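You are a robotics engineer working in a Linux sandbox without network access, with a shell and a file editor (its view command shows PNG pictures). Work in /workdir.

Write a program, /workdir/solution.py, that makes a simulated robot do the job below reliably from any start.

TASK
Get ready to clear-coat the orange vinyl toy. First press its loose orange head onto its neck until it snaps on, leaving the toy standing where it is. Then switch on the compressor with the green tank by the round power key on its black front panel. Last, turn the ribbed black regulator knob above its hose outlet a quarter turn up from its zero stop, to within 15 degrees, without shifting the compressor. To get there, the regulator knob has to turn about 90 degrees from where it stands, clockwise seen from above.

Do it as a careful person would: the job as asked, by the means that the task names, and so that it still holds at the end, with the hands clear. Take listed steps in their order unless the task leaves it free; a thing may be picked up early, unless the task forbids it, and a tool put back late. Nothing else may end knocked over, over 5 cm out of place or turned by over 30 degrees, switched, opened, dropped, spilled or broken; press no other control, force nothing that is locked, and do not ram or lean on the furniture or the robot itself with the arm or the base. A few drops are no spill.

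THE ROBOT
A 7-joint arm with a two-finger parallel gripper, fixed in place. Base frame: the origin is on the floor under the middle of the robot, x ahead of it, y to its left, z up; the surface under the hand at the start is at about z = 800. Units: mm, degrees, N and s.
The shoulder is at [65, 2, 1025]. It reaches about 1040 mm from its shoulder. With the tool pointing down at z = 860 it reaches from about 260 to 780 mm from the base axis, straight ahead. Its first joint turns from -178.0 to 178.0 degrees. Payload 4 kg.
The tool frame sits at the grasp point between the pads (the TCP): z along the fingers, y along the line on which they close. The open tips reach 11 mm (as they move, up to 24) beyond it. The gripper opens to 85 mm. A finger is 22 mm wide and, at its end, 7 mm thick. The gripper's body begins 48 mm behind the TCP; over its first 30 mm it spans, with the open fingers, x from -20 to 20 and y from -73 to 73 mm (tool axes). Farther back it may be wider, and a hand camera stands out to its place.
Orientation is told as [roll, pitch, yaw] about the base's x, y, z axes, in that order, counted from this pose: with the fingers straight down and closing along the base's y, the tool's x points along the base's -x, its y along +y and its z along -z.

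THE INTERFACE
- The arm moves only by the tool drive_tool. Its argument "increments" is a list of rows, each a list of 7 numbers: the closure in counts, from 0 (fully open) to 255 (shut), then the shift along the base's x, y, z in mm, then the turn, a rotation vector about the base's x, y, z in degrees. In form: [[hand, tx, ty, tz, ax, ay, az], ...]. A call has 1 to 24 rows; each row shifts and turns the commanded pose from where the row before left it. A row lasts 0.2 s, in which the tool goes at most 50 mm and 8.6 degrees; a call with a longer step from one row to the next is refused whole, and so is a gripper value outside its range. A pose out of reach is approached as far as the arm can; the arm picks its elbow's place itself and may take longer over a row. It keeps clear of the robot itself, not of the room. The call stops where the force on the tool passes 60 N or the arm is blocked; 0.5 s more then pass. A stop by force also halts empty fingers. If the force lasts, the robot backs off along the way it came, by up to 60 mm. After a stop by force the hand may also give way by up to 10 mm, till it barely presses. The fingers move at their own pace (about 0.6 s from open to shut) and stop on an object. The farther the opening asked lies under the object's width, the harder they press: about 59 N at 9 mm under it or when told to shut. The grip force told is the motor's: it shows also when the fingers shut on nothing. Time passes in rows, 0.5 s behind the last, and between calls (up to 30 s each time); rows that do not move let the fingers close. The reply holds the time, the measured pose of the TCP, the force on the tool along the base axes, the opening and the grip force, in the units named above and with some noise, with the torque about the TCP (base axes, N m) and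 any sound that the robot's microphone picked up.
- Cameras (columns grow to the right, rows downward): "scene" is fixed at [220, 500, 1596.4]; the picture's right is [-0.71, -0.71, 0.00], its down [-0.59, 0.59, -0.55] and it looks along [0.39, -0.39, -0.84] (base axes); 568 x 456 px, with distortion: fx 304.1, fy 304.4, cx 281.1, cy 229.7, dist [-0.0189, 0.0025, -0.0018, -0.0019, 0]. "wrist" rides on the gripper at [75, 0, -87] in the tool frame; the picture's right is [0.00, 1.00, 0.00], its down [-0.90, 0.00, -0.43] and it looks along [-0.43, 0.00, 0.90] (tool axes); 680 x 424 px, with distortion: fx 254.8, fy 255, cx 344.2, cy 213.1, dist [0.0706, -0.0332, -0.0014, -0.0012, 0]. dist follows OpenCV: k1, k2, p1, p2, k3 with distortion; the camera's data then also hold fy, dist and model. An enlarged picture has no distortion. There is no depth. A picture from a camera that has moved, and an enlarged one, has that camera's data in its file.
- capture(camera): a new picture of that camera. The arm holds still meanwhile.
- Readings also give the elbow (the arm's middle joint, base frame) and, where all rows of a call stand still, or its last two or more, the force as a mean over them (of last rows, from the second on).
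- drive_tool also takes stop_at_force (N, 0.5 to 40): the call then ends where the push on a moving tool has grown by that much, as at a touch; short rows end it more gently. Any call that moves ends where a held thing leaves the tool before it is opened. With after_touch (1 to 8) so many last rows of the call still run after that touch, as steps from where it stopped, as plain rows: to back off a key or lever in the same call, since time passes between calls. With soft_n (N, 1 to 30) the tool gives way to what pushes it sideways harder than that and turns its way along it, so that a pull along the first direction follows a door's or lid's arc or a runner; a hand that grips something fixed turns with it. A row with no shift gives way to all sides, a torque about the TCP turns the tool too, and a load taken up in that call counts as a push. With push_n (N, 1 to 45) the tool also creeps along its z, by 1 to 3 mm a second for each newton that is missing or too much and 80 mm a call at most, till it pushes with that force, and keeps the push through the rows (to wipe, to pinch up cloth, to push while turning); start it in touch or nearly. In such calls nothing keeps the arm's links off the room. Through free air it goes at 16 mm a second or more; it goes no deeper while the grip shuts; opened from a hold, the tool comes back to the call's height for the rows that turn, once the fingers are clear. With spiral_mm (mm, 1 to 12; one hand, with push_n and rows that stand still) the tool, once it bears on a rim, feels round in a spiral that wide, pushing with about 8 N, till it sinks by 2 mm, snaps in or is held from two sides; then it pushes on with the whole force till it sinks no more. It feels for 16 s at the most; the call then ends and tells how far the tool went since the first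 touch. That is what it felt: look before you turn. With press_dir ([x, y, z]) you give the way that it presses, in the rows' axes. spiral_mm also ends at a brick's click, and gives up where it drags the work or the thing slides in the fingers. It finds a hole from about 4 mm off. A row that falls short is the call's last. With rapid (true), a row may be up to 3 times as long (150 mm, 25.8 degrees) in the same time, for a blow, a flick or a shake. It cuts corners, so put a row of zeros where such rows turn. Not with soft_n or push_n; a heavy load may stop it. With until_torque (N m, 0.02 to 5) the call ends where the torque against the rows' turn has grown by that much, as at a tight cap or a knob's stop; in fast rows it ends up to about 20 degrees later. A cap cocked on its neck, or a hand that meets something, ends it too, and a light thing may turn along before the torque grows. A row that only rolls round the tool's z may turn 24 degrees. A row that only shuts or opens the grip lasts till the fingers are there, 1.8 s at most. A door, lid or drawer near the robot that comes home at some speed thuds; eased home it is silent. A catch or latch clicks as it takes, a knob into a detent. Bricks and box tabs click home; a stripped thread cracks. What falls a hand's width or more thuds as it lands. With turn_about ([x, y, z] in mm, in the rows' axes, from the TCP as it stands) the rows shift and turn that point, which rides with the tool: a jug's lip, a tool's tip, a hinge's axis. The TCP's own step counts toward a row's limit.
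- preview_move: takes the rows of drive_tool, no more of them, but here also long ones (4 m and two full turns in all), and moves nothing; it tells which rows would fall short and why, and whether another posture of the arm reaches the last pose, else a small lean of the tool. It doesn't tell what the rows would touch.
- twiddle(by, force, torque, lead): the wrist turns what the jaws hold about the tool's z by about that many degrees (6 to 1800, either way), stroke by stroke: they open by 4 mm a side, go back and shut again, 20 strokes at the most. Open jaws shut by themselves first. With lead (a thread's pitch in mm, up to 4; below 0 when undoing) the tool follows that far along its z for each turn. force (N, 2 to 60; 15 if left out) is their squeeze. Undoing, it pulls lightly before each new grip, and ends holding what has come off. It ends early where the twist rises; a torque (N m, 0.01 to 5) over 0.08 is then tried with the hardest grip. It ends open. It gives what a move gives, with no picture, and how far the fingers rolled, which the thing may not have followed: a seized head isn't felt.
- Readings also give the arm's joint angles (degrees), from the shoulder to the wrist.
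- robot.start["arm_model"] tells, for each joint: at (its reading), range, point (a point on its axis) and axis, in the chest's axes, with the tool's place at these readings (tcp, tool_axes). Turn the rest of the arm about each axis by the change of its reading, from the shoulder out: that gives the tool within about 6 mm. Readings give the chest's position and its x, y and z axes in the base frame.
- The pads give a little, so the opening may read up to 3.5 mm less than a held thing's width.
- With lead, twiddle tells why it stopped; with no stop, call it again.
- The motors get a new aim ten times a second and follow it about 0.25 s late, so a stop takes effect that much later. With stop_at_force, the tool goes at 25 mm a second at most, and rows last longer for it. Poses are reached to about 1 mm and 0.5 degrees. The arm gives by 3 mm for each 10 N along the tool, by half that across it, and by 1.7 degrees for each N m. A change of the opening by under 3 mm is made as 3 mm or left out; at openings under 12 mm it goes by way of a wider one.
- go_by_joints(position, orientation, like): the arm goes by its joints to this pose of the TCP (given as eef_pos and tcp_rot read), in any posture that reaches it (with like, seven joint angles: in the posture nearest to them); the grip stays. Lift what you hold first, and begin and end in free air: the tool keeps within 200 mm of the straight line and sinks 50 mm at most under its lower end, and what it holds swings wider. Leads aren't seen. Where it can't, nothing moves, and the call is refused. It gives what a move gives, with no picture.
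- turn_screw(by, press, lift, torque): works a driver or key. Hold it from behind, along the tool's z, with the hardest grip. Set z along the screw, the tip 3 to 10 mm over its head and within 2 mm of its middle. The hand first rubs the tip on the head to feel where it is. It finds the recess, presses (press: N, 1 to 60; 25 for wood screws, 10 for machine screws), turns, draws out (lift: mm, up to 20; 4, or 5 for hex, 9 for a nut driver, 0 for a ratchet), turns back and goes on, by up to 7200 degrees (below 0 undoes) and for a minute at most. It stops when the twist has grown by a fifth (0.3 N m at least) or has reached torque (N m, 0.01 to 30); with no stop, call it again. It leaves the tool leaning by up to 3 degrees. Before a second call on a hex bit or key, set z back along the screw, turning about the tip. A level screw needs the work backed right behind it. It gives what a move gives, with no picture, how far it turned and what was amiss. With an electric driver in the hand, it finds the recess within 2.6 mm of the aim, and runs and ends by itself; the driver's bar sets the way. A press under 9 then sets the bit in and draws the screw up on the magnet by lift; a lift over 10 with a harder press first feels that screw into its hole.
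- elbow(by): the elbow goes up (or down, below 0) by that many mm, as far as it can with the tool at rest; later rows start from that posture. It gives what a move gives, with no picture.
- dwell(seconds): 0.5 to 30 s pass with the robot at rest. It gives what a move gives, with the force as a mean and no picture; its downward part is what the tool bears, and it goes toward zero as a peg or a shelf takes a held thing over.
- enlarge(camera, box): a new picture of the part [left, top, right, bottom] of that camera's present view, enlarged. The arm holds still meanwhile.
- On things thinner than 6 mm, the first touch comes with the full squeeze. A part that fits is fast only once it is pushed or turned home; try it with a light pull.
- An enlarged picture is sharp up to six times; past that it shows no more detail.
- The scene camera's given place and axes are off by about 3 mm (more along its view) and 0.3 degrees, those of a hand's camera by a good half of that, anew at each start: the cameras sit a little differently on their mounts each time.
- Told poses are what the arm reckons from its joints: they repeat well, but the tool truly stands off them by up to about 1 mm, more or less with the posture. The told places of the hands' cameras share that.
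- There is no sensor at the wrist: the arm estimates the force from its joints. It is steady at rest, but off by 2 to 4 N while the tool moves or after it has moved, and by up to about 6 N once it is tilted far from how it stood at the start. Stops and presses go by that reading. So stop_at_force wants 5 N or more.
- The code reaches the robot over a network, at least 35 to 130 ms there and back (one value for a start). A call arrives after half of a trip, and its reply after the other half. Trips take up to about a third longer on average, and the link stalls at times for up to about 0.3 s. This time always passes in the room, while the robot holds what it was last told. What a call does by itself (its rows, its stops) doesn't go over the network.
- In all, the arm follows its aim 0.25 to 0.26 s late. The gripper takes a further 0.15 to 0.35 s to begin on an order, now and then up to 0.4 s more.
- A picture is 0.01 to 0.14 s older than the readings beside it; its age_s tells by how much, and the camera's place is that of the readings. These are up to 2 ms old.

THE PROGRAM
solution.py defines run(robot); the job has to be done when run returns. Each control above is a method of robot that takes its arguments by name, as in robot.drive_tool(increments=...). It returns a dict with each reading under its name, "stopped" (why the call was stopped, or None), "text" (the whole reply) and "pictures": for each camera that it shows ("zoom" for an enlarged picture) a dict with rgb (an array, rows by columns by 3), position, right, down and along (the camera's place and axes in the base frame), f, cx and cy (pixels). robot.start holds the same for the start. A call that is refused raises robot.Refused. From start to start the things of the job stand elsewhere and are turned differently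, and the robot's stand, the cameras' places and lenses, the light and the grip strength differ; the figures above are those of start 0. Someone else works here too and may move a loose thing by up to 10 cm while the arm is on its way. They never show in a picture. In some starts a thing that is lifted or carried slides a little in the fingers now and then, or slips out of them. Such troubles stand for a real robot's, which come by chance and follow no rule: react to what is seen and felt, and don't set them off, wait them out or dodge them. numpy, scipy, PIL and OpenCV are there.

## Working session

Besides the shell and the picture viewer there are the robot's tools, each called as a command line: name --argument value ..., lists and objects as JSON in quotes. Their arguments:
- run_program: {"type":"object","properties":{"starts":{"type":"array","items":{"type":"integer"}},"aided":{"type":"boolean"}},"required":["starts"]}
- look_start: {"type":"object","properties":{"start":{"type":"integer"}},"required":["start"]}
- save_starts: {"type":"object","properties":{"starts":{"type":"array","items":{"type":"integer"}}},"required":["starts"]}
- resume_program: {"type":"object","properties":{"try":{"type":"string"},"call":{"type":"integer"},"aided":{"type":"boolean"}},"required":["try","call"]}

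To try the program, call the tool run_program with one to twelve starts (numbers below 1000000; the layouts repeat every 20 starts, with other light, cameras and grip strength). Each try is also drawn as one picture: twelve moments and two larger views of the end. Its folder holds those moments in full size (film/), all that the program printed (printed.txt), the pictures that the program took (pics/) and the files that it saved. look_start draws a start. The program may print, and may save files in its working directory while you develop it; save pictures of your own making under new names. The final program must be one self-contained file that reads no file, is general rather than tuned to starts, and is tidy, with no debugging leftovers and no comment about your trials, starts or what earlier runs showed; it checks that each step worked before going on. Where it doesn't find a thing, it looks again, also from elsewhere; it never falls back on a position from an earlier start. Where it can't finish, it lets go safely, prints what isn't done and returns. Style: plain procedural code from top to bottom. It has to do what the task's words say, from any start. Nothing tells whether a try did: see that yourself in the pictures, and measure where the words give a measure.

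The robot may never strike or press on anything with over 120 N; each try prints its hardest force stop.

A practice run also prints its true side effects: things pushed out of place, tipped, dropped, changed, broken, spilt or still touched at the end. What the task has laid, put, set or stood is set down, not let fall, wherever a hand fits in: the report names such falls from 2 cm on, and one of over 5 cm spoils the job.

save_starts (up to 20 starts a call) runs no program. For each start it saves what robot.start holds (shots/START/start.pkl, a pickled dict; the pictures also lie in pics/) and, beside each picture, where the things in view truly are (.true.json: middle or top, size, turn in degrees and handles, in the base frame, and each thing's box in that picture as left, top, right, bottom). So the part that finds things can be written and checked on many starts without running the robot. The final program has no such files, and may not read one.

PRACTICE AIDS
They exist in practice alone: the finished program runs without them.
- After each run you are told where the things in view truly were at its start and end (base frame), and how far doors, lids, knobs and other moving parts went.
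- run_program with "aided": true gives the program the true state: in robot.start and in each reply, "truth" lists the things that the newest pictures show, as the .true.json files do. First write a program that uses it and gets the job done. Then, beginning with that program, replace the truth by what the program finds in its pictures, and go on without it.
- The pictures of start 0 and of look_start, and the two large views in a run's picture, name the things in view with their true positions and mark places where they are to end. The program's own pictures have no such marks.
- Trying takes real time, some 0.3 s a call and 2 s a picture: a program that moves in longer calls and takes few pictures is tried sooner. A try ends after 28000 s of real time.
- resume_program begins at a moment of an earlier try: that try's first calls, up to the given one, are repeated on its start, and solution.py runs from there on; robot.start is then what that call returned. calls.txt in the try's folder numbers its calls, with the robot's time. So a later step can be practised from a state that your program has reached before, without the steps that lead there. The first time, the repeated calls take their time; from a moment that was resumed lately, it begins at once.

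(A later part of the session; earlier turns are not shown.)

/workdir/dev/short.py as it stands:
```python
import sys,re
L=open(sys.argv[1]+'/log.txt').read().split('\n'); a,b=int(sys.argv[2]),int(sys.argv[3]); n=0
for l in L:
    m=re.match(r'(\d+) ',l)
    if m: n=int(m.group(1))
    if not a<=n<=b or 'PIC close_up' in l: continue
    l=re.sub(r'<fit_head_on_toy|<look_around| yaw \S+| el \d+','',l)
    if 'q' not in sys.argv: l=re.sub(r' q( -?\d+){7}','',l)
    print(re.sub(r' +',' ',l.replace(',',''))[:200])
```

run_program --starts '[1000,1001,1002,1003,1004,1005,1006,1007,1008,1009]' --aided false

```text
start 1000: the program ran to its end; ended at 129 s after 80 calls; force stops 0; side effects: none; picture: runs/023_start1000/film.png
truly, at the start (base frame, mm): orange vinyl toy middle [740.0, 251.0, 831.0], turned 60.0 degrees; compressor power key middle [369.0, 586.0, 965.0], slid to -0.0 (shut 0.0, open 2.0); regulator knob middle [500.0, 591.0, 984.0], turned to 0.0 degrees (shut 0.0, open 280.0); spray trigger middle [450.0, 425.0, 897.0], slid to -0.0 (shut 0.0, open 3.0); whole airbrush middle [450.0, 414.0, 877.0], turned 0.0 degrees
truly, at the end (base frame, mm): orange vinyl toy middle [739.0, 251.0, 831.0], turned 60.0 degrees; compressor power key middle [369.0, 586.0, 965.0], slid to -0.0 (shut 0.0, open 2.0); regulator knob middle [500.0, 591.0, 984.0], turned to 89.9 degrees (shut 0.0, open 280.0); whole airbrush middle [450.0, 414.0, 877.0], turned 0.0 degrees; drain lever middle [442.0, 578.0, 850.0], turned to -0.0 degrees (shut 0.0, open 90.0); compressor middle [425.0, 641.0, 952.0], turned 0.0 degrees; airbrush stand middle [440.0, 425.0, 846.0], turned 0.0 degrees; air hose middle [452.0, 395.0, 813.0]; blue paint bottle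 cap middle [705.0, 565.0, 865.0], turned 0.0 degrees; blue paint bottle middle [705.0, 565.0, 834.0], turned 0.0 degrees; mixer pad middle [675.0, 680.0, 868.0], slid to -0.0 (shut 0.0, open 3.0); red paint bottle cap middle [755.0, 595.0, 865.0], turned 0.0 degrees; orange toy head middle [739.0, 251.0, 890.0], turned 5.0 degrees; paint mixer middle [675.0, 680.0, 830.0], turned 0.0 degrees; red paint bottle middle [755.0, 595.0, 834.0], turned 0.0 degrees; green paint jar cap middle [814.0, 547.0, 872.0], turned 75.0 degrees
truly, parts that move: compressor power key slides from 0 (shut) to 2 (open) mm: -0 at the start, -0 to 1.1 on the way, -0 at the end; regulator knob turns from 0 (shut) to 280 (open) degrees: 0 at the start, 0 to 89.9 on the way, 89.9 at the end; spray trigger slides from 0 (shut) to 3 (open) mm: -0 at the start, -0 to -0 on the way, -0 at the end; drain lever turns from 0 (shut) to 90 (open) degrees: -0 at the start, -0 to -0 on the way, -0 at the end; mixer pad slides from 0 (shut) to 3 (open) mm: -0 at the start, -0 to -0 on the way, -0 at the end
Done: the head is on, the compressor runs and the regulator is a quarter turn up.

start 1001: the program ran to its end; ended at 130 s after 88 calls; force stops 0; side effects: none; picture: runs/023_start1001/film.png
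truly, at the start (base frame, mm): orange vinyl toy middle [624.0, 95.0, 831.0], turned -11.0 degrees; regulator knob middle [500.0, 591.0, 984.0], turned to 0.0 degrees (shut 0.0, open 280.0)
truly, at the end (base frame, mm): orange vinyl toy middle [623.0, 93.0, 831.0], turned -11.0 degrees; compressor power key middle [369.0, 586.0, 965.0], slid to -0.0 (shut 0.0, open 2.0); regulator knob middle [500.0, 591.0, 984.0], turned to 90.6 degrees (shut 0.0, open 280.0); whole airbrush middle [450.0, 414.0, 877.0], turned 0.0 degrees; drain lever middle [442.0, 578.0, 850.0], turned to -0.0 degrees (shut 0.0, open 90.0); compressor middle [425.0, 641.0, 952.0], turned 0.0 degrees; airbrush stand middle [440.0, 425.0, 846.0], turned 0.0 degrees; air hose middle [452.0, 395.0, 813.0]; blue paint bottle cap middle [705.0, 565.0, 865.0], turned 0.0 degrees; blue paint bottle middle [705.0, 565.0, 834.0], turned 0.0 degrees; mixer pad middle [675.0, 680.0, 868.0], slid to -0.0 (shut 0.0, open 3.0); yellow paint bottle middle [482.0, 726.0, 1314.0], turned 0.0 degrees; red paint bottle cap middle [755.0, 595.0, 865.0], turned 0.0 degrees; orange paint bottle middle [537.0, 726.0, 1314.0], turned 0.0 degrees; violet paint bottle middle [592.0, 726.0, 1314.0], turned 0.0 degrees; paint mixer middle [675.0, 680.0, 830.0], turned 0.0 degrees
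truly, parts that move: regulator knob turns from 0 (shut) to 280 (open) degrees: 0 at the start, 0 to 90.6 on the way, 90.6 at the end; compressor power key slides from 0 (shut) to 2 (open) mm: -0 at the start, -0 to 0.8 on the way, -0 at the end; spray trigger slides from 0 (shut) to 3 (open) mm: -0 at the start, -0 to -0 on the way, -0 at the end; drain lever turns from 0 (shut) to 90 (open) degrees: -0 at the start, -0 to -0 on the way, -0 at the end; mixer pad slides from 0 (shut) to 3 (open) mm: -0 at the start, -0 to -0 on the way, -0 at the end
Done: the head is on, the compressor runs and the regulator is a quarter turn up.

start 1002: the program ran to its end; ended at 130 s after 82 calls; force stops 0; side effects: none; picture: runs/023_start1002/film.png
truly, at the start (base frame, mm): orange vinyl toy middle [670.0, 64.0, 831.0], turned 142.0 degrees; regulator knob middle [500.0, 591.0, 984.0], turned to 0.0 degrees (shut 0.0, open 280.0); orange toy head middle [490.0, 130.0, 828.0], turned 0.0 degrees
truly, at the end (base frame, mm): orange vinyl toy middle [668.0, 64.0, 831.0], turned 141.0 degrees; compressor power key middle [369.0, 586.0, 965.0], slid to -0.0 (shut 0.0, open 2.0); regulator knob middle [500.0, 591.0, 984.0], turned to 92.3 degrees (shut 0.0, open 280.0); whole airbrush middle [450.0, 414.0, 877.0], turned 0.0 degrees; drain lever middle [442.0, 578.0, 850.0], turned to -0.0 degrees (shut 0.0, open 90.0); compressor middle [425.0, 641.0, 952.0], turned 0.0 degrees; airbrush stand middle [440.0, 425.0, 846.0], turned 0.0 degrees; air hose middle [452.0, 395.0, 813.0]; blue paint bottle cap middle [705.0, 565.0, 865.0], turned 0.0 degrees; blue paint bottle middle [705.0, 565.0, 834.0], turned 0.0 degrees; mixer pad middle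 [675.0, 680.0, 868.0], slid to -0.0 (shut 0.0, open 3.0); yellow paint bottle middle [463.0, 726.0, 1314.0], turned 0.0 degrees; red paint bottle cap middle [755.0, 595.0, 865.0], turned 0.0 degrees; orange paint bottle middle [518.0, 726.0, 1314.0], turned 0.0 degrees; violet paint bottle middle [573.0, 726.0, 1314.0], turned 0.0 degrees; paint mixer middle [675.0, 680.0, 830.0], turned 0.0 degrees
truly, parts that move: regulator knob turns from 0 (shut) to 280 (open) degrees: 0 at the start, 0 to 92.3 on the way, 92.3 at the end; spray trigger slides from 0 (shut) to 3 (open) mm: -0 at the start, -0 to -0 on the way, -0 at the end; compressor power key slides from 0 (shut) to 2 (open) mm: -0 at the start, -0 to 1 on the way, -0 at the end; drain lever turns from 0 (shut) to 90 (open) degrees: -0 at the start, -0 to -0 on the way, -0 at the end; mixer pad slides from 0 (shut) to 3 (open) mm: -0 at the start, -0 to -0 on the way, -0 at the end
Done: the head is on, the compressor runs and the regulator is a quarter turn up.

start 1003: the program ran to its end; ended at 120 s after 80 calls; force stops 0; side effects: none; picture: runs/023_start1003/film.png
truly, at the start (base frame, mm): orange vinyl toy middle [633.0, 23.0, 831.0], turned 65.0 degrees; compressor power key middle [369.0, 536.0, 965.0], slid to -0.0 (shut 0.0, open 2.0); regulator knob middle [500.0, 541.0, 984.0], turned to 0.0 degrees (shut 0.0, open 280.0); yellow paint bottle middle [361.0, 676.0, 1314.0], turned 0.0 degrees; yellow paint bottle cap middle [361.0, 676.0, 1345.0], turned 0.0 degrees; orange paint bottle middle [416.0, 676.0, 1314.0], turned 0.0 degrees; whole airbrush middle [450.0, 364.0, 877.0], turned 0.0 degrees
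truly, at the end (base frame, mm): orange vinyl toy middle [631.0, 22.0, 831.0], turned 64.0 degrees; compressor power key middle [369.0, 536.0, 965.0], slid to -0.0 (shut 0.0, open 2.0); regulator knob middle [500.0, 541.0, 984.0], turned to 89.4 degrees (shut 0.0, open 280.0); whole airbrush middle [450.0, 364.0, 877.0], turned 0.0 degrees; drain lever middle [442.0, 528.0, 850.0], turned to -0.0 degrees (shut 0.0, open 90.0); compressor middle [425.0, 591.0, 952.0], turned 0.0 degrees; airbrush stand middle [440.0, 375.0, 846.0], turned 0.0 degrees; air hose middle [452.0, 345.0, 813.0]; blue paint bottle cap middle [705.0, 515.0, 865.0], turned 0.0 degrees; blue paint bottle middle [705.0, 515.0, 834.0], turned 0.0 degrees; mixer pad middle [675.0, 630.0, 868.0], slid to -0.0 (shut 0.0, open 3.0); violet paint bottle middle [471.0, 676.0, 1314.0], turned 0.0 degrees; red paint bottle cap middle [755.0, 545.0, 865.0], turned 0.0 degrees; white paint bottle middle [526.0, 676.0, 1314.0], turned 0.0 degrees; orange paint bottle middle [416.0, 676.0, 1314.0], turned 0.0 degrees; paint mixer middle [675.0, 630.0, 830.0], turned 0.0 degrees
truly, parts that move: compressor power key slides from 0 (shut) to 2 (open) mm: -0 at the start, -0 to 1.2 on the way, -0 at the end; regulator knob turns from 0 (shut) to 280 (open) degrees: 0 at the start, 0 to 89.4 on the way, 89.4 at the end; drain lever turns from 0 (shut) to 90 (open) degrees: -0 at the start, -0 to -0 on the way, -0 at the end; spray trigger slides from 0 (shut) to 3 (open) mm: -0 at the start, -0 to -0 on the way, -0 at the end; mixer pad slides from 0 (shut) to 3 (open) mm: -0 at the start, -0 to -0 on the way, -0 at the end
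Done: the head is on, the compressor runs and the regulator is a quarter turn up.

start 1004: the program ran to its end; ended at 125 s after 80 calls; force stops 0; side effects: none; picture: runs/023_start1004/film.png
truly, at the start (base frame, mm): orange vinyl toy middle [874.0, 70.0, 831.0], turned 167.0 degrees; compressor power key middle [419.0, 536.0, 965.0], slid to -0.0 (shut 0.0, open 2.0); regulator knob middle [550.0, 541.0, 984.0], turned to 0.0 degrees (shut 0.0, open 280.0); spray trigger middle [500.0, 375.0, 897.0], slid to -0.0 (shut 0.0, open 3.0); whole airbrush middle [500.0, 364.0, 877.0], turned 0.0 degrees; violet paint bottle middle [515.0, 676.0, 1314.0], turned 0.0 degrees; compressor middle [475.0, 591.0, 952.0], turned 0.0 degrees; airbrush stand middle [490.0, 375.0, 846.0], turned 0.0 degrees; air hose middle [502.0, 345.0, 813.0]; white paint bottle middle [570.0, 676.0, 1314.0], turned 0.0 degrees
truly, at the end (base frame, mm): orange vinyl toy middle [874.0, 69.0, 831.0], turned 166.0 degrees; compressor power key middle [419.0, 536.0, 965.0], slid to -0.0 (shut 0.0, open 2.0); regulator knob middle [550.0, 541.0, 984.0], turned to 89.0 degrees (shut 0.0, open 280.0); whole airbrush middle [500.0, 364.0, 877.0], turned 0.0 degrees; drain lever middle [492.0, 528.0, 850.0], turned to -0.0 degrees (shut 0.0, open 90.0); compressor middle [475.0, 591.0, 952.0], turned 0.0 degrees; airbrush stand middle [490.0, 375.0, 846.0], turned 0.0 degrees; air hose middle [502.0, 345.0, 813.0]; blue paint bottle cap middle [755.0, 515.0, 865.0], turned 0.0 degrees; blue paint bottle middle [755.0, 515.0, 834.0], turned 0.0 degrees; mixer pad middle [725.0, 630.0, 868.0], slid to -0.0 (shut 0.0, open 3.0); violet paint bottle middle [515.0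, 676.0, 1314.0], turned 0.0 degrees; white paint bottle middle [570.0, 676.0, 1314.0], turned 0.0 degrees; red paint bottle cap middle [805.0, 545.0, 865.0], turned 0.0 degrees; orange paint bottle middle [460.0, 676.0, 1314.0], turned 0.0 degrees; paint mixer middle [725.0, 630.0, 830.0], turned 0.0 degrees
truly, parts that move: compressor power key slides from 0 (shut) to 2 (open) mm: -0 at the start, -0 to 0.7 on the way, -0 at the end; regulator knob turns from 0 (shut) to 280 (open) degrees: 0 at the start, 0 to 89 on the way, 89 at the end; spray trigger slides from 0 (shut) to 3 (open) mm: -0 at the start, -0 to -0 on the way, -0 at the end; drain lever turns from 0 (shut) to 90 (open) degrees: -0 at the start, -0 to -0 on the way, -0 at the end; mixer pad slides from 0 (shut) to 3 (open) mm: -0 at the start, -0 to -0 on the way, -0 at the end
Done: the head is on, the compressor runs and the regulator is a quarter turn up.

start 1005: the program ran to its end; ended at 127 s after 81 calls; force stops 0; side effects: none; picture: runs/023_start1005/film.png
truly, at the start (base frame, mm): orange vinyl toy middle [590.0, 154.0, 831.0], turned -81.0 degrees; regulator knob middle [500.0, 591.0, 984.0], turned to 0.0 degrees (shut 0.0, open 280.0); orange toy head middle [490.0, 130.0, 828.0], turned 0.0 degrees
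truly, at the end (base frame, mm): orange vinyl toy middle [588.0, 154.0, 831.0], turned -81.0 degrees; compressor power key middle [369.0, 586.0, 965.0], slid to -0.0 (shut 0.0, open 2.0); regulator knob middle [500.0, 591.0, 984.0], turned to 91.6 degrees (shut 0.0, open 280.0); spray trigger middle [450.0, 425.0, 897.0], slid to -0.0 (shut 0.0, open 3.0); whole airbrush middle [450.0, 414.0, 877.0], turned 0.0 degrees; drain lever middle [442.0, 578.0, 850.0], turned to -0.0 degrees (shut 0.0, open 90.0); compressor middle [425.0, 641.0, 952.0], turned 0.0 degrees; airbrush stand middle [440.0, 425.0, 846.0], turned 0.0 degrees; air hose middle [452.0, 395.0, 813.0]; blue paint bottle cap middle [705.0, 565.0, 865.0], turned 0.0 degrees; blue paint bottle middle [705.0, 565.0, 834.0], turned 0.0 degrees; mixer pad middle [675.0, 680.0, 868.0], slid to -0.0 (shut 0.0, open 3.0); orange toy head middle [588.0, 154.0, 890.0], turned 1.0 degrees; violet paint bottle middle [451.0, 726.0, 1314.0], turned 0.0 degrees; white paint bottle middle [506.0, 726.0, 1314.0], turned 0.0 degrees; red paint bottle cap middle [755.0, 595.0, 865.0], turned 0.0 degrees
truly, parts that move: regulator knob turns from 0 (shut) to 280 (open) degrees: 0 at the start, 0 to 91.6 on the way, 91.6 at the end; spray trigger slides from 0 (shut) to 3 (open) mm: -0 at the start, -0 to -0 on the way, -0 at the end; compressor power key slides from 0 (shut) to 2 (open) mm: -0 at the start, -0 to 0.7 on the way, -0 at the end; drain lever turns from 0 (shut) to 90 (open) degrees: -0 at the start, -0 to -0 on the way, -0 at the end; mixer pad slides from 0 (shut) to 3 (open) mm: -0 at the start, -0 to -0 on the way, -0 at the end
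Done: the head is on, the compressor runs and the regulator is a quarter turn up.

start 1006: the program ran to its end; ended at 126 s after 79 calls; force stops 0; side effects: none; picture: runs/023_start1006/film.png
truly, at the start (base frame, mm): orange vinyl toy middle [704.0, 179.0, 831.0], turned 170.0 degrees; compressor power key middle [369.0, 636.0, 965.0], slid to -0.0 (shut 0.0, open 2.0); regulator knob middle [500.0, 641.0, 984.0], turned to 0.0 degrees (shut 0.0, open 280.0)
truly, at the end (base frame, mm): orange vinyl toy middle [703.0, 179.0, 831.0], turned 170.0 degrees; compressor power key middle [369.0, 636.0, 965.0], slid to -0.0 (shut 0.0, open 2.0); regulator knob middle [500.0, 641.0, 984.0], turned to 92.6 degrees (shut 0.0, open 280.0); spray trigger middle [450.0, 475.0, 897.0], slid to -0.0 (shut 0.0, open 3.0); whole airbrush middle [450.0, 464.0, 877.0], turned 0.0 degrees; drain lever middle [442.0, 628.0, 850.0], turned to -0.0 degrees (shut 0.0, open 90.0); compressor middle [425.0, 691.0, 952.0], turned 0.0 degrees; airbrush stand middle [440.0, 475.0, 846.0], turned 0.0 degrees; air hose middle [452.0, 445.0, 813.0]; blue paint bottle cap middle [705.0, 615.0, 865.0], turned 0.0 degrees; blue paint bottle middle [705.0, 615.0, 834.0], turned 0.0 degrees; mixer pad middle [675.0, 730.0, 868.0], slid to -0.0 (shut 0.0, open 3.0); red paint bottle cap middle [755.0, 645.0, 865.0], turned 0.0 degrees; paint mixer middle [675.0, 730.0, 830.0], turned 0.0 degrees; compressor cord middle [338.0, 806.0, 866.0]; red paint bottle middle [755.0, 645.0, 834.0], turned 0.0 degrees
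truly, parts that move: compressor power key slides from 0 (shut) to 2 (open) mm: -0 at the start, -0 to 1.5 on the way, -0 at the end; regulator knob turns from 0 (shut) to 280 (open) degrees: 0 at the start, 0 to 92.6 on the way, 92.6 at the end; spray trigger slides from 0 (shut) to 3 (open) mm: -0 at the start, -0 to -0 on the way, -0 at the end; drain lever turns from 0 (shut) to 90 (open) degrees: -0 at the start, -0 to -0 on the way, -0 at the end; mixer pad slides from 0 (shut) to 3 (open) mm: -0 at the start, -0 to -0 on the way, -0 at the end
Done: the head is on, the compressor runs and the regulator is a quarter turn up.

start 1007: the program ran to its end; ended at 139 s after 85 calls; force stops 0; side effects: none; picture: runs/023_start1007/film.png
truly, at the start (base frame, mm): orange vinyl toy middle [612.0, 188.0, 831.0], turned -87.0 degrees; compressor power key middle [419.0, 586.0, 965.0], slid to -0.0 (shut 0.0, open 2.0); regulator knob middle [550.0, 591.0, 984.0], turned to 0.0 degrees (shut 0.0, open 280.0); whole airbrush middle [500.0, 414.0, 877.0], turned 0.0 degrees; air hose middle [502.0, 395.0, 813.0]; airbrush stand middle [490.0, 425.0, 846.0], turned 0.0 degrees
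truly, at the end (base frame, mm): orange vinyl toy middle [612.0, 189.0, 831.0], turned -87.0 degrees; compressor power key middle [419.0, 586.0, 965.0], slid to -0.0 (shut 0.0, open 2.0); regulator knob middle [550.0, 591.0, 984.0], turned to 89.8 degrees (shut 0.0, open 280.0); whole airbrush middle [500.0, 414.0, 877.0], turned 0.0 degrees; drain lever middle [492.0, 578.0, 850.0], turned to -0.0 degrees (shut 0.0, open 90.0); compressor middle [475.0, 641.0, 952.0], turned 0.0 degrees; airbrush stand middle [490.0, 425.0, 846.0], turned 0.0 degrees; air hose middle [502.0, 395.0, 813.0]; blue paint bottle cap middle [755.0, 565.0, 865.0], turned 0.0 degrees; orange toy head middle [612.0, 189.0, 890.0], turned 4.0 degrees; blue paint bottle middle [755.0, 565.0, 834.0], turned 0.0 degrees; mixer pad middle [725.0, 680.0, 868.0], slid to -0.0 (shut 0.0, open 3.0); red paint bottle cap middle [805.0, 595.0, 865.0], turned 0.0 degrees; orange paint bottle middle [463.0, 726.0, 1314.0], turned 0.0 degrees; paint mixer middle [725.0, 680.0, 830.0], turned 0.0 degrees; yellow paint bottle middle [408.0, 726.0, 1314.0], turned 0.0 degrees
truly, parts that move: compressor power key slides from 0 (shut) to 2 (open) mm: -0 at the start, -0 to 1.3 on the way, -0 at the end; regulator knob turns from 0 (shut) to 280 (open) degrees: 0 at the start, 0 to 89.8 on the way, 89.8 at the end; spray trigger slides from 0 (shut) to 3 (open) mm: -0 at the start, -0 to -0 on the way, -0 at the end; drain lever turns from 0 (shut) to 90 (open) degrees: -0 at the start, -0 to -0 on the way, -0 at the end; mixer pad slides from 0 (shut) to 3 (open) mm: -0 at the start, -0 to -0 on the way, -0 at the end
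Done: the head is on, the compressor runs and the regulator is a quarter turn up.

start 1008: the program ran to its end; ended at 129 s after 80 calls; force stops 0; side effects: none; picture: runs/023_start1008/film.png
truly, at the start (base frame, mm): orange vinyl toy middle [694.0, 65.0, 831.0], turned -74.0 degrees; compressor power key middle [419.0, 586.0, 965.0], slid to -0.0 (shut 0.0, open 2.0); regulator knob middle [550.0, 591.0, 984.0], turned to 0.0 degrees (shut 0.0, open 280.0); orange toy head middle [540.0, 130.0, 828.0], turned 0.0 degrees
truly, at the end (base frame, mm): orange vinyl toy middle [693.0, 65.0, 831.0], turned -74.0 degrees; compressor power key middle [419.0, 586.0, 965.0], slid to -0.0 (shut 0.0, open 2.0); regulator knob middle [550.0, 591.0, 984.0], turned to 89.8 degrees (shut 0.0, open 280.0); whole airbrush middle [500.0, 414.0, 877.0], turned 0.0 degrees; drain lever middle [492.0, 578.0, 850.0], turned to -0.0 degrees (shut 0.0, open 90.0); compressor middle [475.0, 641.0, 952.0], turned 0.0 degrees; airbrush stand middle [490.0, 425.0, 846.0], turned 0.0 degrees; air hose middle [502.0, 395.0, 813.0]; blue paint bottle cap middle [755.0, 565.0, 865.0], turned 0.0 degrees; blue paint bottle middle [755.0, 565.0, 834.0], turned 0.0 degrees; mixer pad middle [725.0, 680.0, 868.0], slid to -0.0 (shut 0.0, open 3.0); red paint bottle cap middle [805.0, 595.0, 865.0], turned 0.0 degrees; yellow paint bottle middle [584.0, 726.0, 1314.0], turned 0.0 degrees; paint mixer middle [725.0, 680.0, 830.0], turned 0.0 degrees; orange paint bottle middle [639.0, 726.0, 1314.0], turned 0.0 degrees; red paint bottle middle [805.0, 595.0, 834.0], turned 0.0 degrees
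truly, parts that move: compressor power key slides from 0 (shut) to 2 (open) mm: -0 at the start, -0 to 0.8 on the way, -0 at the end; regulator knob turns from 0 (shut) to 280 (open) degrees: 0 at the start, 0 to 89.8 on the way, 89.8 at the end; spray trigger slides from 0 (shut) to 3 (open) mm: -0 at the start, -0 to -0 on the way, -0 at the end; drain lever turns from 0 (shut) to 90 (open) degrees: -0 at the start, -0 to -0 on the way, -0 at the end; mixer pad slides from 0 (shut) to 3 (open) mm: -0 at the start, -0 to -0 on the way, -0 at the end
Done: the head is on, the compressor runs and the regulator is a quarter turn up.

start 1009: the program ran to its end; ended at 133 s after 80 calls; force stops 0; side effects: none; picture: runs/023_start1009/film.png
truly, at the start (base frame, mm): orange vinyl toy middle [630.0, 208.0, 831.0], turned -125.0 degrees; regulator knob middle [550.0, 641.0, 984.0], turned to 0.0 degrees (shut 0.0, open 280.0)
truly, at the end (base frame, mm): orange vinyl toy middle [628.0, 208.0, 831.0], turned -125.0 degrees; compressor power key middle [419.0, 636.0, 965.0], slid to -0.0 (shut 0.0, open 2.0); regulator knob middle [550.0, 641.0, 984.0], turned to 91.9 degrees (shut 0.0, open 280.0); whole airbrush middle [500.0, 464.0, 877.0], turned 0.0 degrees; drain lever middle [492.0, 628.0, 850.0], turned to -0.0 degrees (shut 0.0, open 90.0); compressor middle [475.0, 691.0, 952.0], turned 0.0 degrees; airbrush stand middle [490.0, 475.0, 846.0], turned 0.0 degrees; air hose middle [502.0, 445.0, 813.0]; blue paint bottle cap middle [755.0, 615.0, 865.0], turned 0.0 degrees; blue paint bottle middle [755.0, 615.0, 834.0], turned 0.0 degrees; mixer pad middle [725.0, 730.0, 868.0], slid to -0.0 (shut 0.0, open 3.0); orange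 toy head middle [628.0, 208.0, 890.0], turned 1.0 degrees; red paint bottle cap middle [805.0, 645.0, 865.0], turned 0.0 degrees; yellow paint bottle middle [528.0, 776.0, 1314.0], turned 0.0 degrees; orange paint bottle middle [583.0, 776.0, 1314.0], turned 0.0 degrees; violet paint bottle middle [638.0, 776.0, 1314.0], turned 0.0 degrees
truly, parts that move: regulator knob turns from 0 (shut) to 280 (open) degrees: 0 at the start, 0 to 91.9 on the way, 91.9 at the end; spray trigger slides from 0 (shut) to 3 (open) mm: -0 at the start, -0 to -0 on the way, -0 at the end; drain lever turns from 0 (shut) to 90 (open) degrees: -0 at the start, -0 to -0 on the way, -0 at the end; compressor power key slides from 0 (shut) to 2 (open) mm: -0 at the start, -0 to 0.4 on the way, -0 at the end; mixer pad slides from 0 (shut) to 3 (open) mm: -0 at the start, -0 to -0 on the way, -0 at the end
Done: the head is on, the compressor runs and the regulator is a quarter turn up.
```

```bash
cd /workdir && ls runs/023_start1009 runs/023_start1009/film runs/023_start1009/pics | tr '\n' ' '; echo; cut -c1-170 runs/023_start1009/calls.txt | sed -n '20,62p'; cat dev/mont.py
```

```text
runs/023_start1009: calls.txt film film.png pics printed.txt solution.py  runs/023_start1009/film: 00_0s.png 01_15s.png 02_25s.png 03_31s.png 04_44s.png 05_57s.png 06_73s.png 07_84s.png 08_95s.png 09_103s.png 10_118s.png 11_133s.png  runs/023_start1009/pics: 000_scene.json 000_scene.png 000_wrist.json 000_wrist.png 003_wrist.json 003_wrist.png 004_zoom.json 004_zoom.png 005_zoom.json 005_zoom.png 009_zoom.json 009_zoom.png 012_zoom.json 012_zoom.png 014_zoom.json 014_zoom.png 017_zoom.json 017_zoom.png 022_zoom.json 022_zoom.png 023_zoom.json 023_zoom.png 026_zoom.json 026_zoom.png 037_zoom.json 037_zoom.png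 041_wrist.json 041_wrist.png 043_zoom.json 043_zoom.png 047_zoom.json 047_zoom.png 052_zoom.json 052_zoom.png 056_zoom.json 056_zoom.png 058_zoom.json 058_zoom.png 068_zoom.json 068_zoom.png 071_zoom.json 071_zoom.png 078_zoom.json 078_zoom.png 084_zoom.json 084_zoom.png 090_zoom.json 090_zoom.png 096_zoom.json 096_zoom.png 098_zoom.json 098_zoom.png 
20 31.1 s drive_tool
21 31.2 s enlarge
22 34.2 s drive_tool
23 35.8 s drive_tool
24 37.4 s drive_tool
25 39.0 s drive_tool
26 40.6 s drive_tool
27 42.4 s drive_tool
28 44.0 s drive_tool
29 45.8 s drive_tool
30 45.9 s enlarge
31 48.1 s drive_tool
32 51.0 s go_by_joints
33 51.1 s capture
34 53.7 s go_by_joints
35 53.8 s enlarge
36 57.0 s drive_tool
37 59.3 s drive_tool
38 59.4 s enlarge
39 61.5 s drive_tool
40 63.5 s drive_tool
41 66.1 s elbow
42 66.2 s enlarge
43 68.5 s drive_tool
44 72.8 s elbow
45 72.9 s enlarge
46 75.0 s drive_tool
47 75.1 s enlarge
48 77.3 s drive_tool
49 78.7 s drive_tool
50 80.7 s drive_tool
51 82.3 s drive_tool
52 84.0 s drive_tool
53 85.5 s drive_tool
54 87.5 s drive_tool
55 87.5 s enlarge
56 89.7 s dwell
57 89.8 s enlarge
58 91.7 s drive_tool
59 94.8 s drive_tool
60 99.0 s elbow
61 102.9 s drive_tool
62 103.0 s enlarge
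import sys
from PIL import Image
def mont(files,out,cols=2,scale=1.0):
    ims=[Image.open(f).convert('RGB') if isinstance(f,str) else Image.fromarray(f) for f in files]
    ims=[i.resize((int(i.width*scale),int(i.height*scale)),Image.LANCZOS) for i in ims]
    w=max(i.width for i in ims);h=max(i.height for i in ims)
    M=Image.new('RGB',(w*cols,h*((len(ims)+cols-1)//cols)))
    for k,i in enumerate(ims): M.paste(i,(k%cols*w,k//cols*h))
    M.save(out)
if __name__=='__main__': mont(sys.argv[4:],sys.argv[1],int(sys.argv[2]),float(sys.argv[3]))
```

View /workdir/runs/023_start1009/film.png

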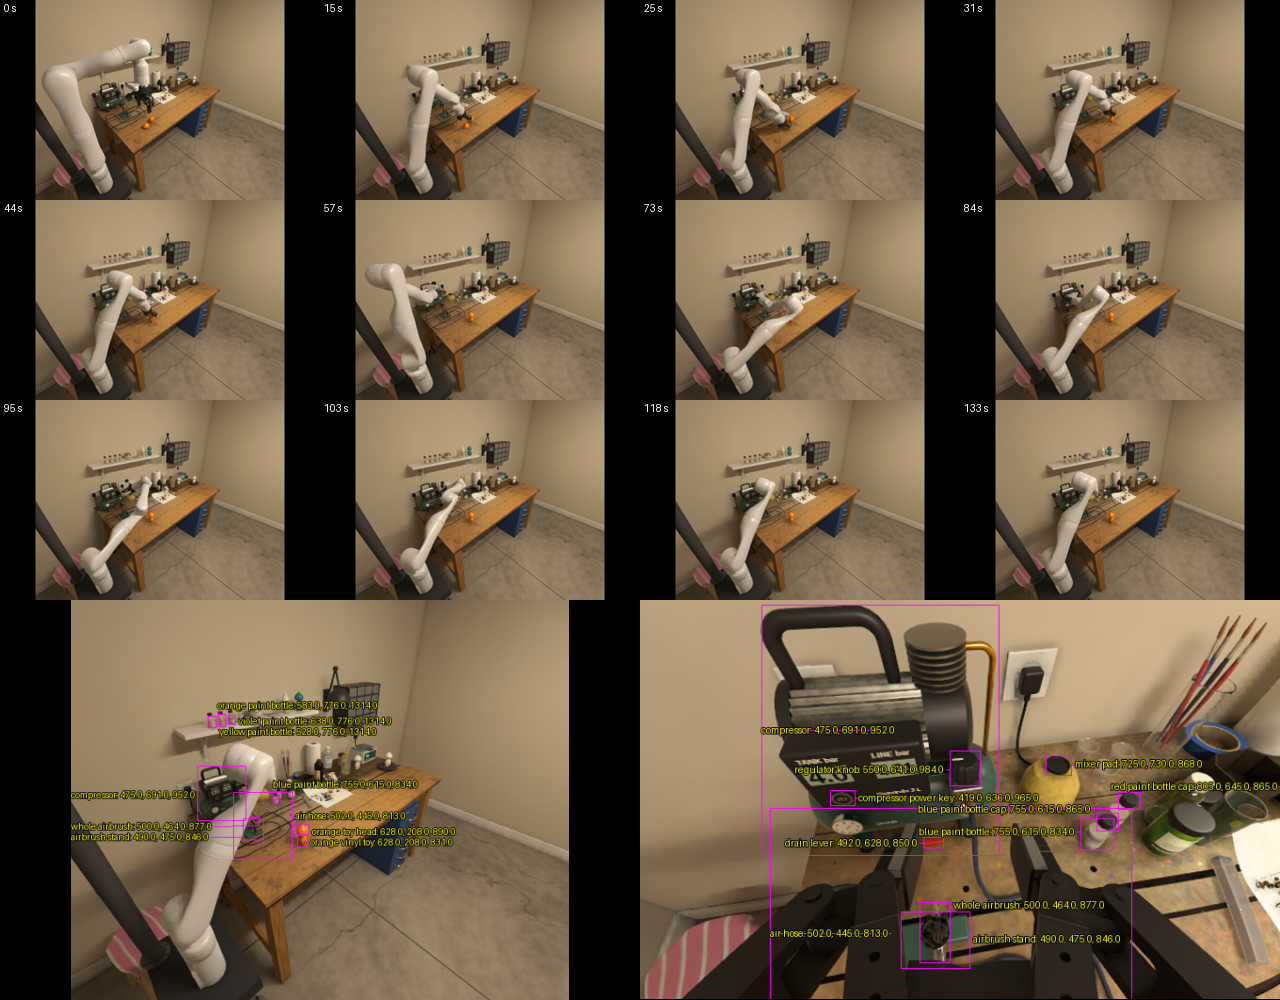

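```bash
cd /workdir && cat > /tmp/m.py <<'E'
import glob,os
from PIL import Image, ImageDraw
runs=sorted(glob.glob('runs/023_start*'))
W,H=300,190
M=Image.new('RGB',(W*5,H*6))
for k,r in enumerate(runs):
    ps=sorted(glob.glob(r+'/pics/*.png'))
    wr=[i for i,p in enumerate(ps) if p.endswith('wrist.png')]
    head=ps[wr[2]-1]
    a=Image.open(head).convert('RGB').resize((W,H),Image.LANCZOS)
    f=Image.open(r+'/film.png').convert('RGB')
    b=f.crop((760,700,1000,852)).resize((W,H),Image.LANCZOS)
    e=Image.open(sorted(glob.glob(r+'/film/*.png'))[-1]).convert('RGB')
    w,h=e.size
    c=e.crop((int(w*.2),int(h*.35),int(w*.75),int(h*.35+w*.55*H/W))).resize((W,H),Image.LANCZOS)
    x,y=k%5*W,k//5*3*H
    for j,i in enumerate((a,b,c)): M.paste(i,(x,y+j*H))
    ImageDraw.Draw(M).text((x+3,y+3),r[-4:],fill='white')
    print(r,len(wr),len(ps))
M.save('m.png')
E
python3 /tmp/m.py; cmp solution.py runs/023_start1009/solution.py && echo same; grep -ciE 'debug|open\(|truth' solution.py; python3 dev/short.py runs/022_start317 0 400 2>/dev/null | grep -iE 'stop|thud|left' | cut -c1-220 | head
```

```text
runs/023_start1000 3 28
runs/023_start1001 3 32
runs/023_start1002 3 28
runs/023_start1003 3 28
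runs/023_start1004 3 28
runs/023_start1005 3 26
runs/023_start1006 3 26
runs/023_start1007 3 26
runs/023_start1008 3 26
runs/023_start1009 3 26
same
0
17 26.3 move<rise<carry_to_toy [488.7 129.5 906.2] [0.0 30.0 -162.9] F [-1.3 -0.7 1.1] w 22.5 3.1 ['stopped in row 5: the held thing left the tool; the commanded pose is now the measured one']
```

View /workdir/m.png

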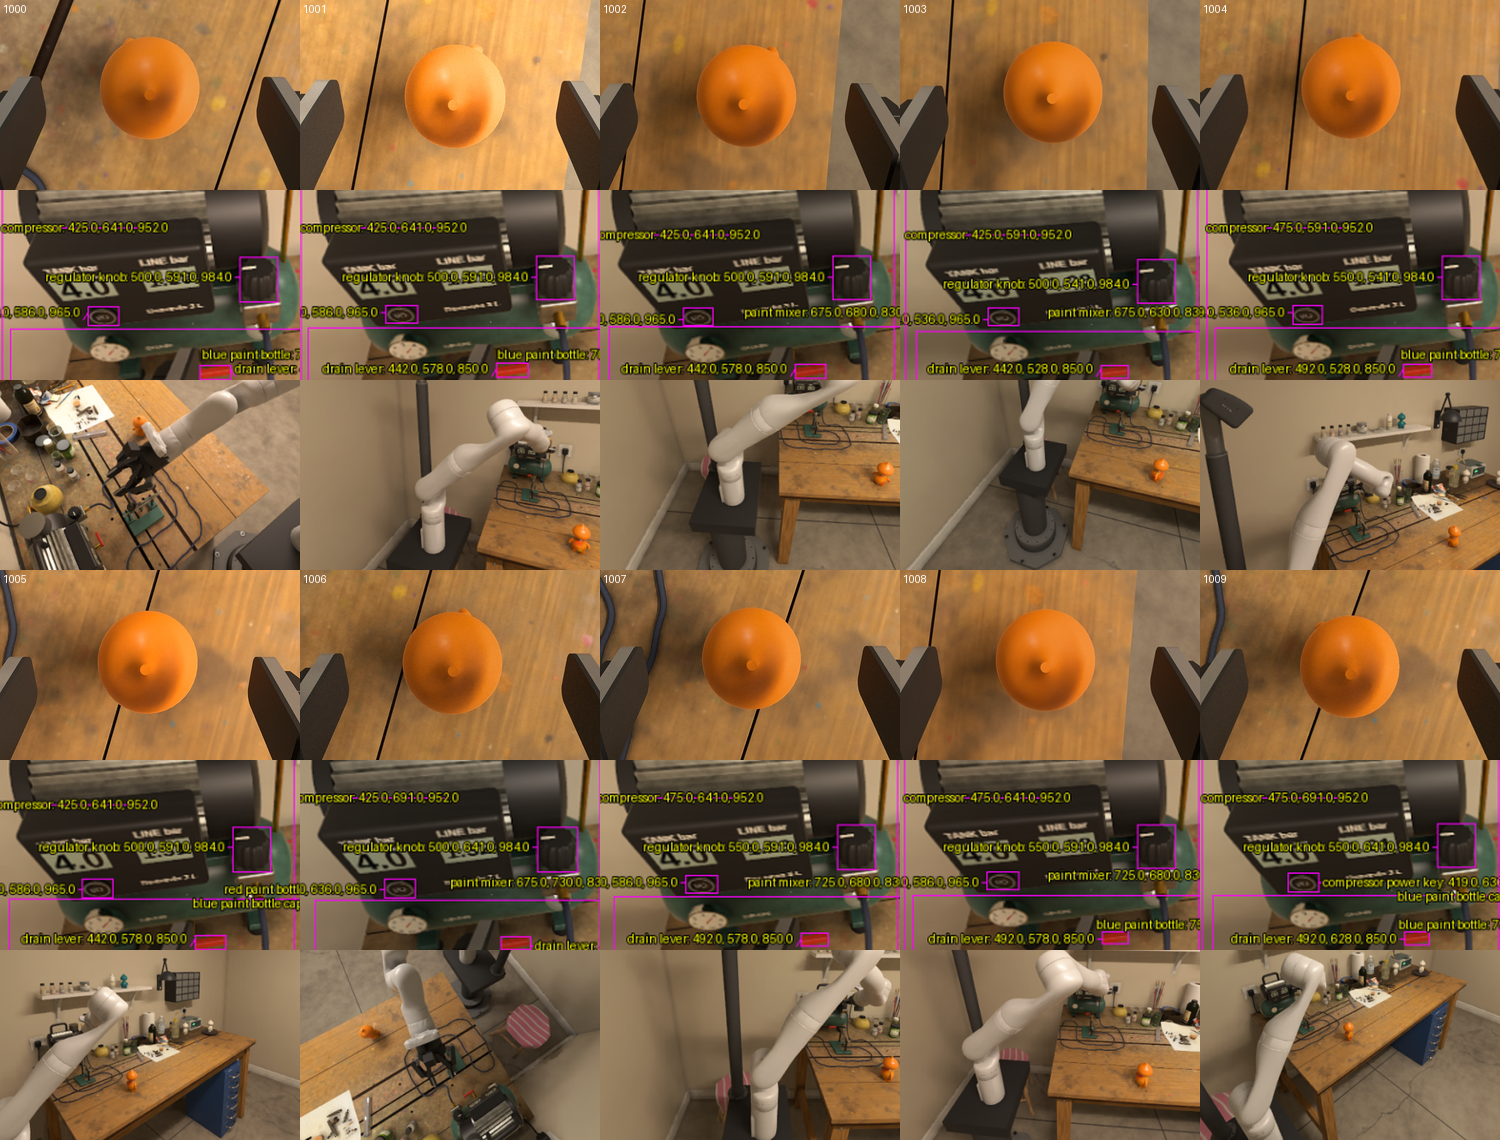

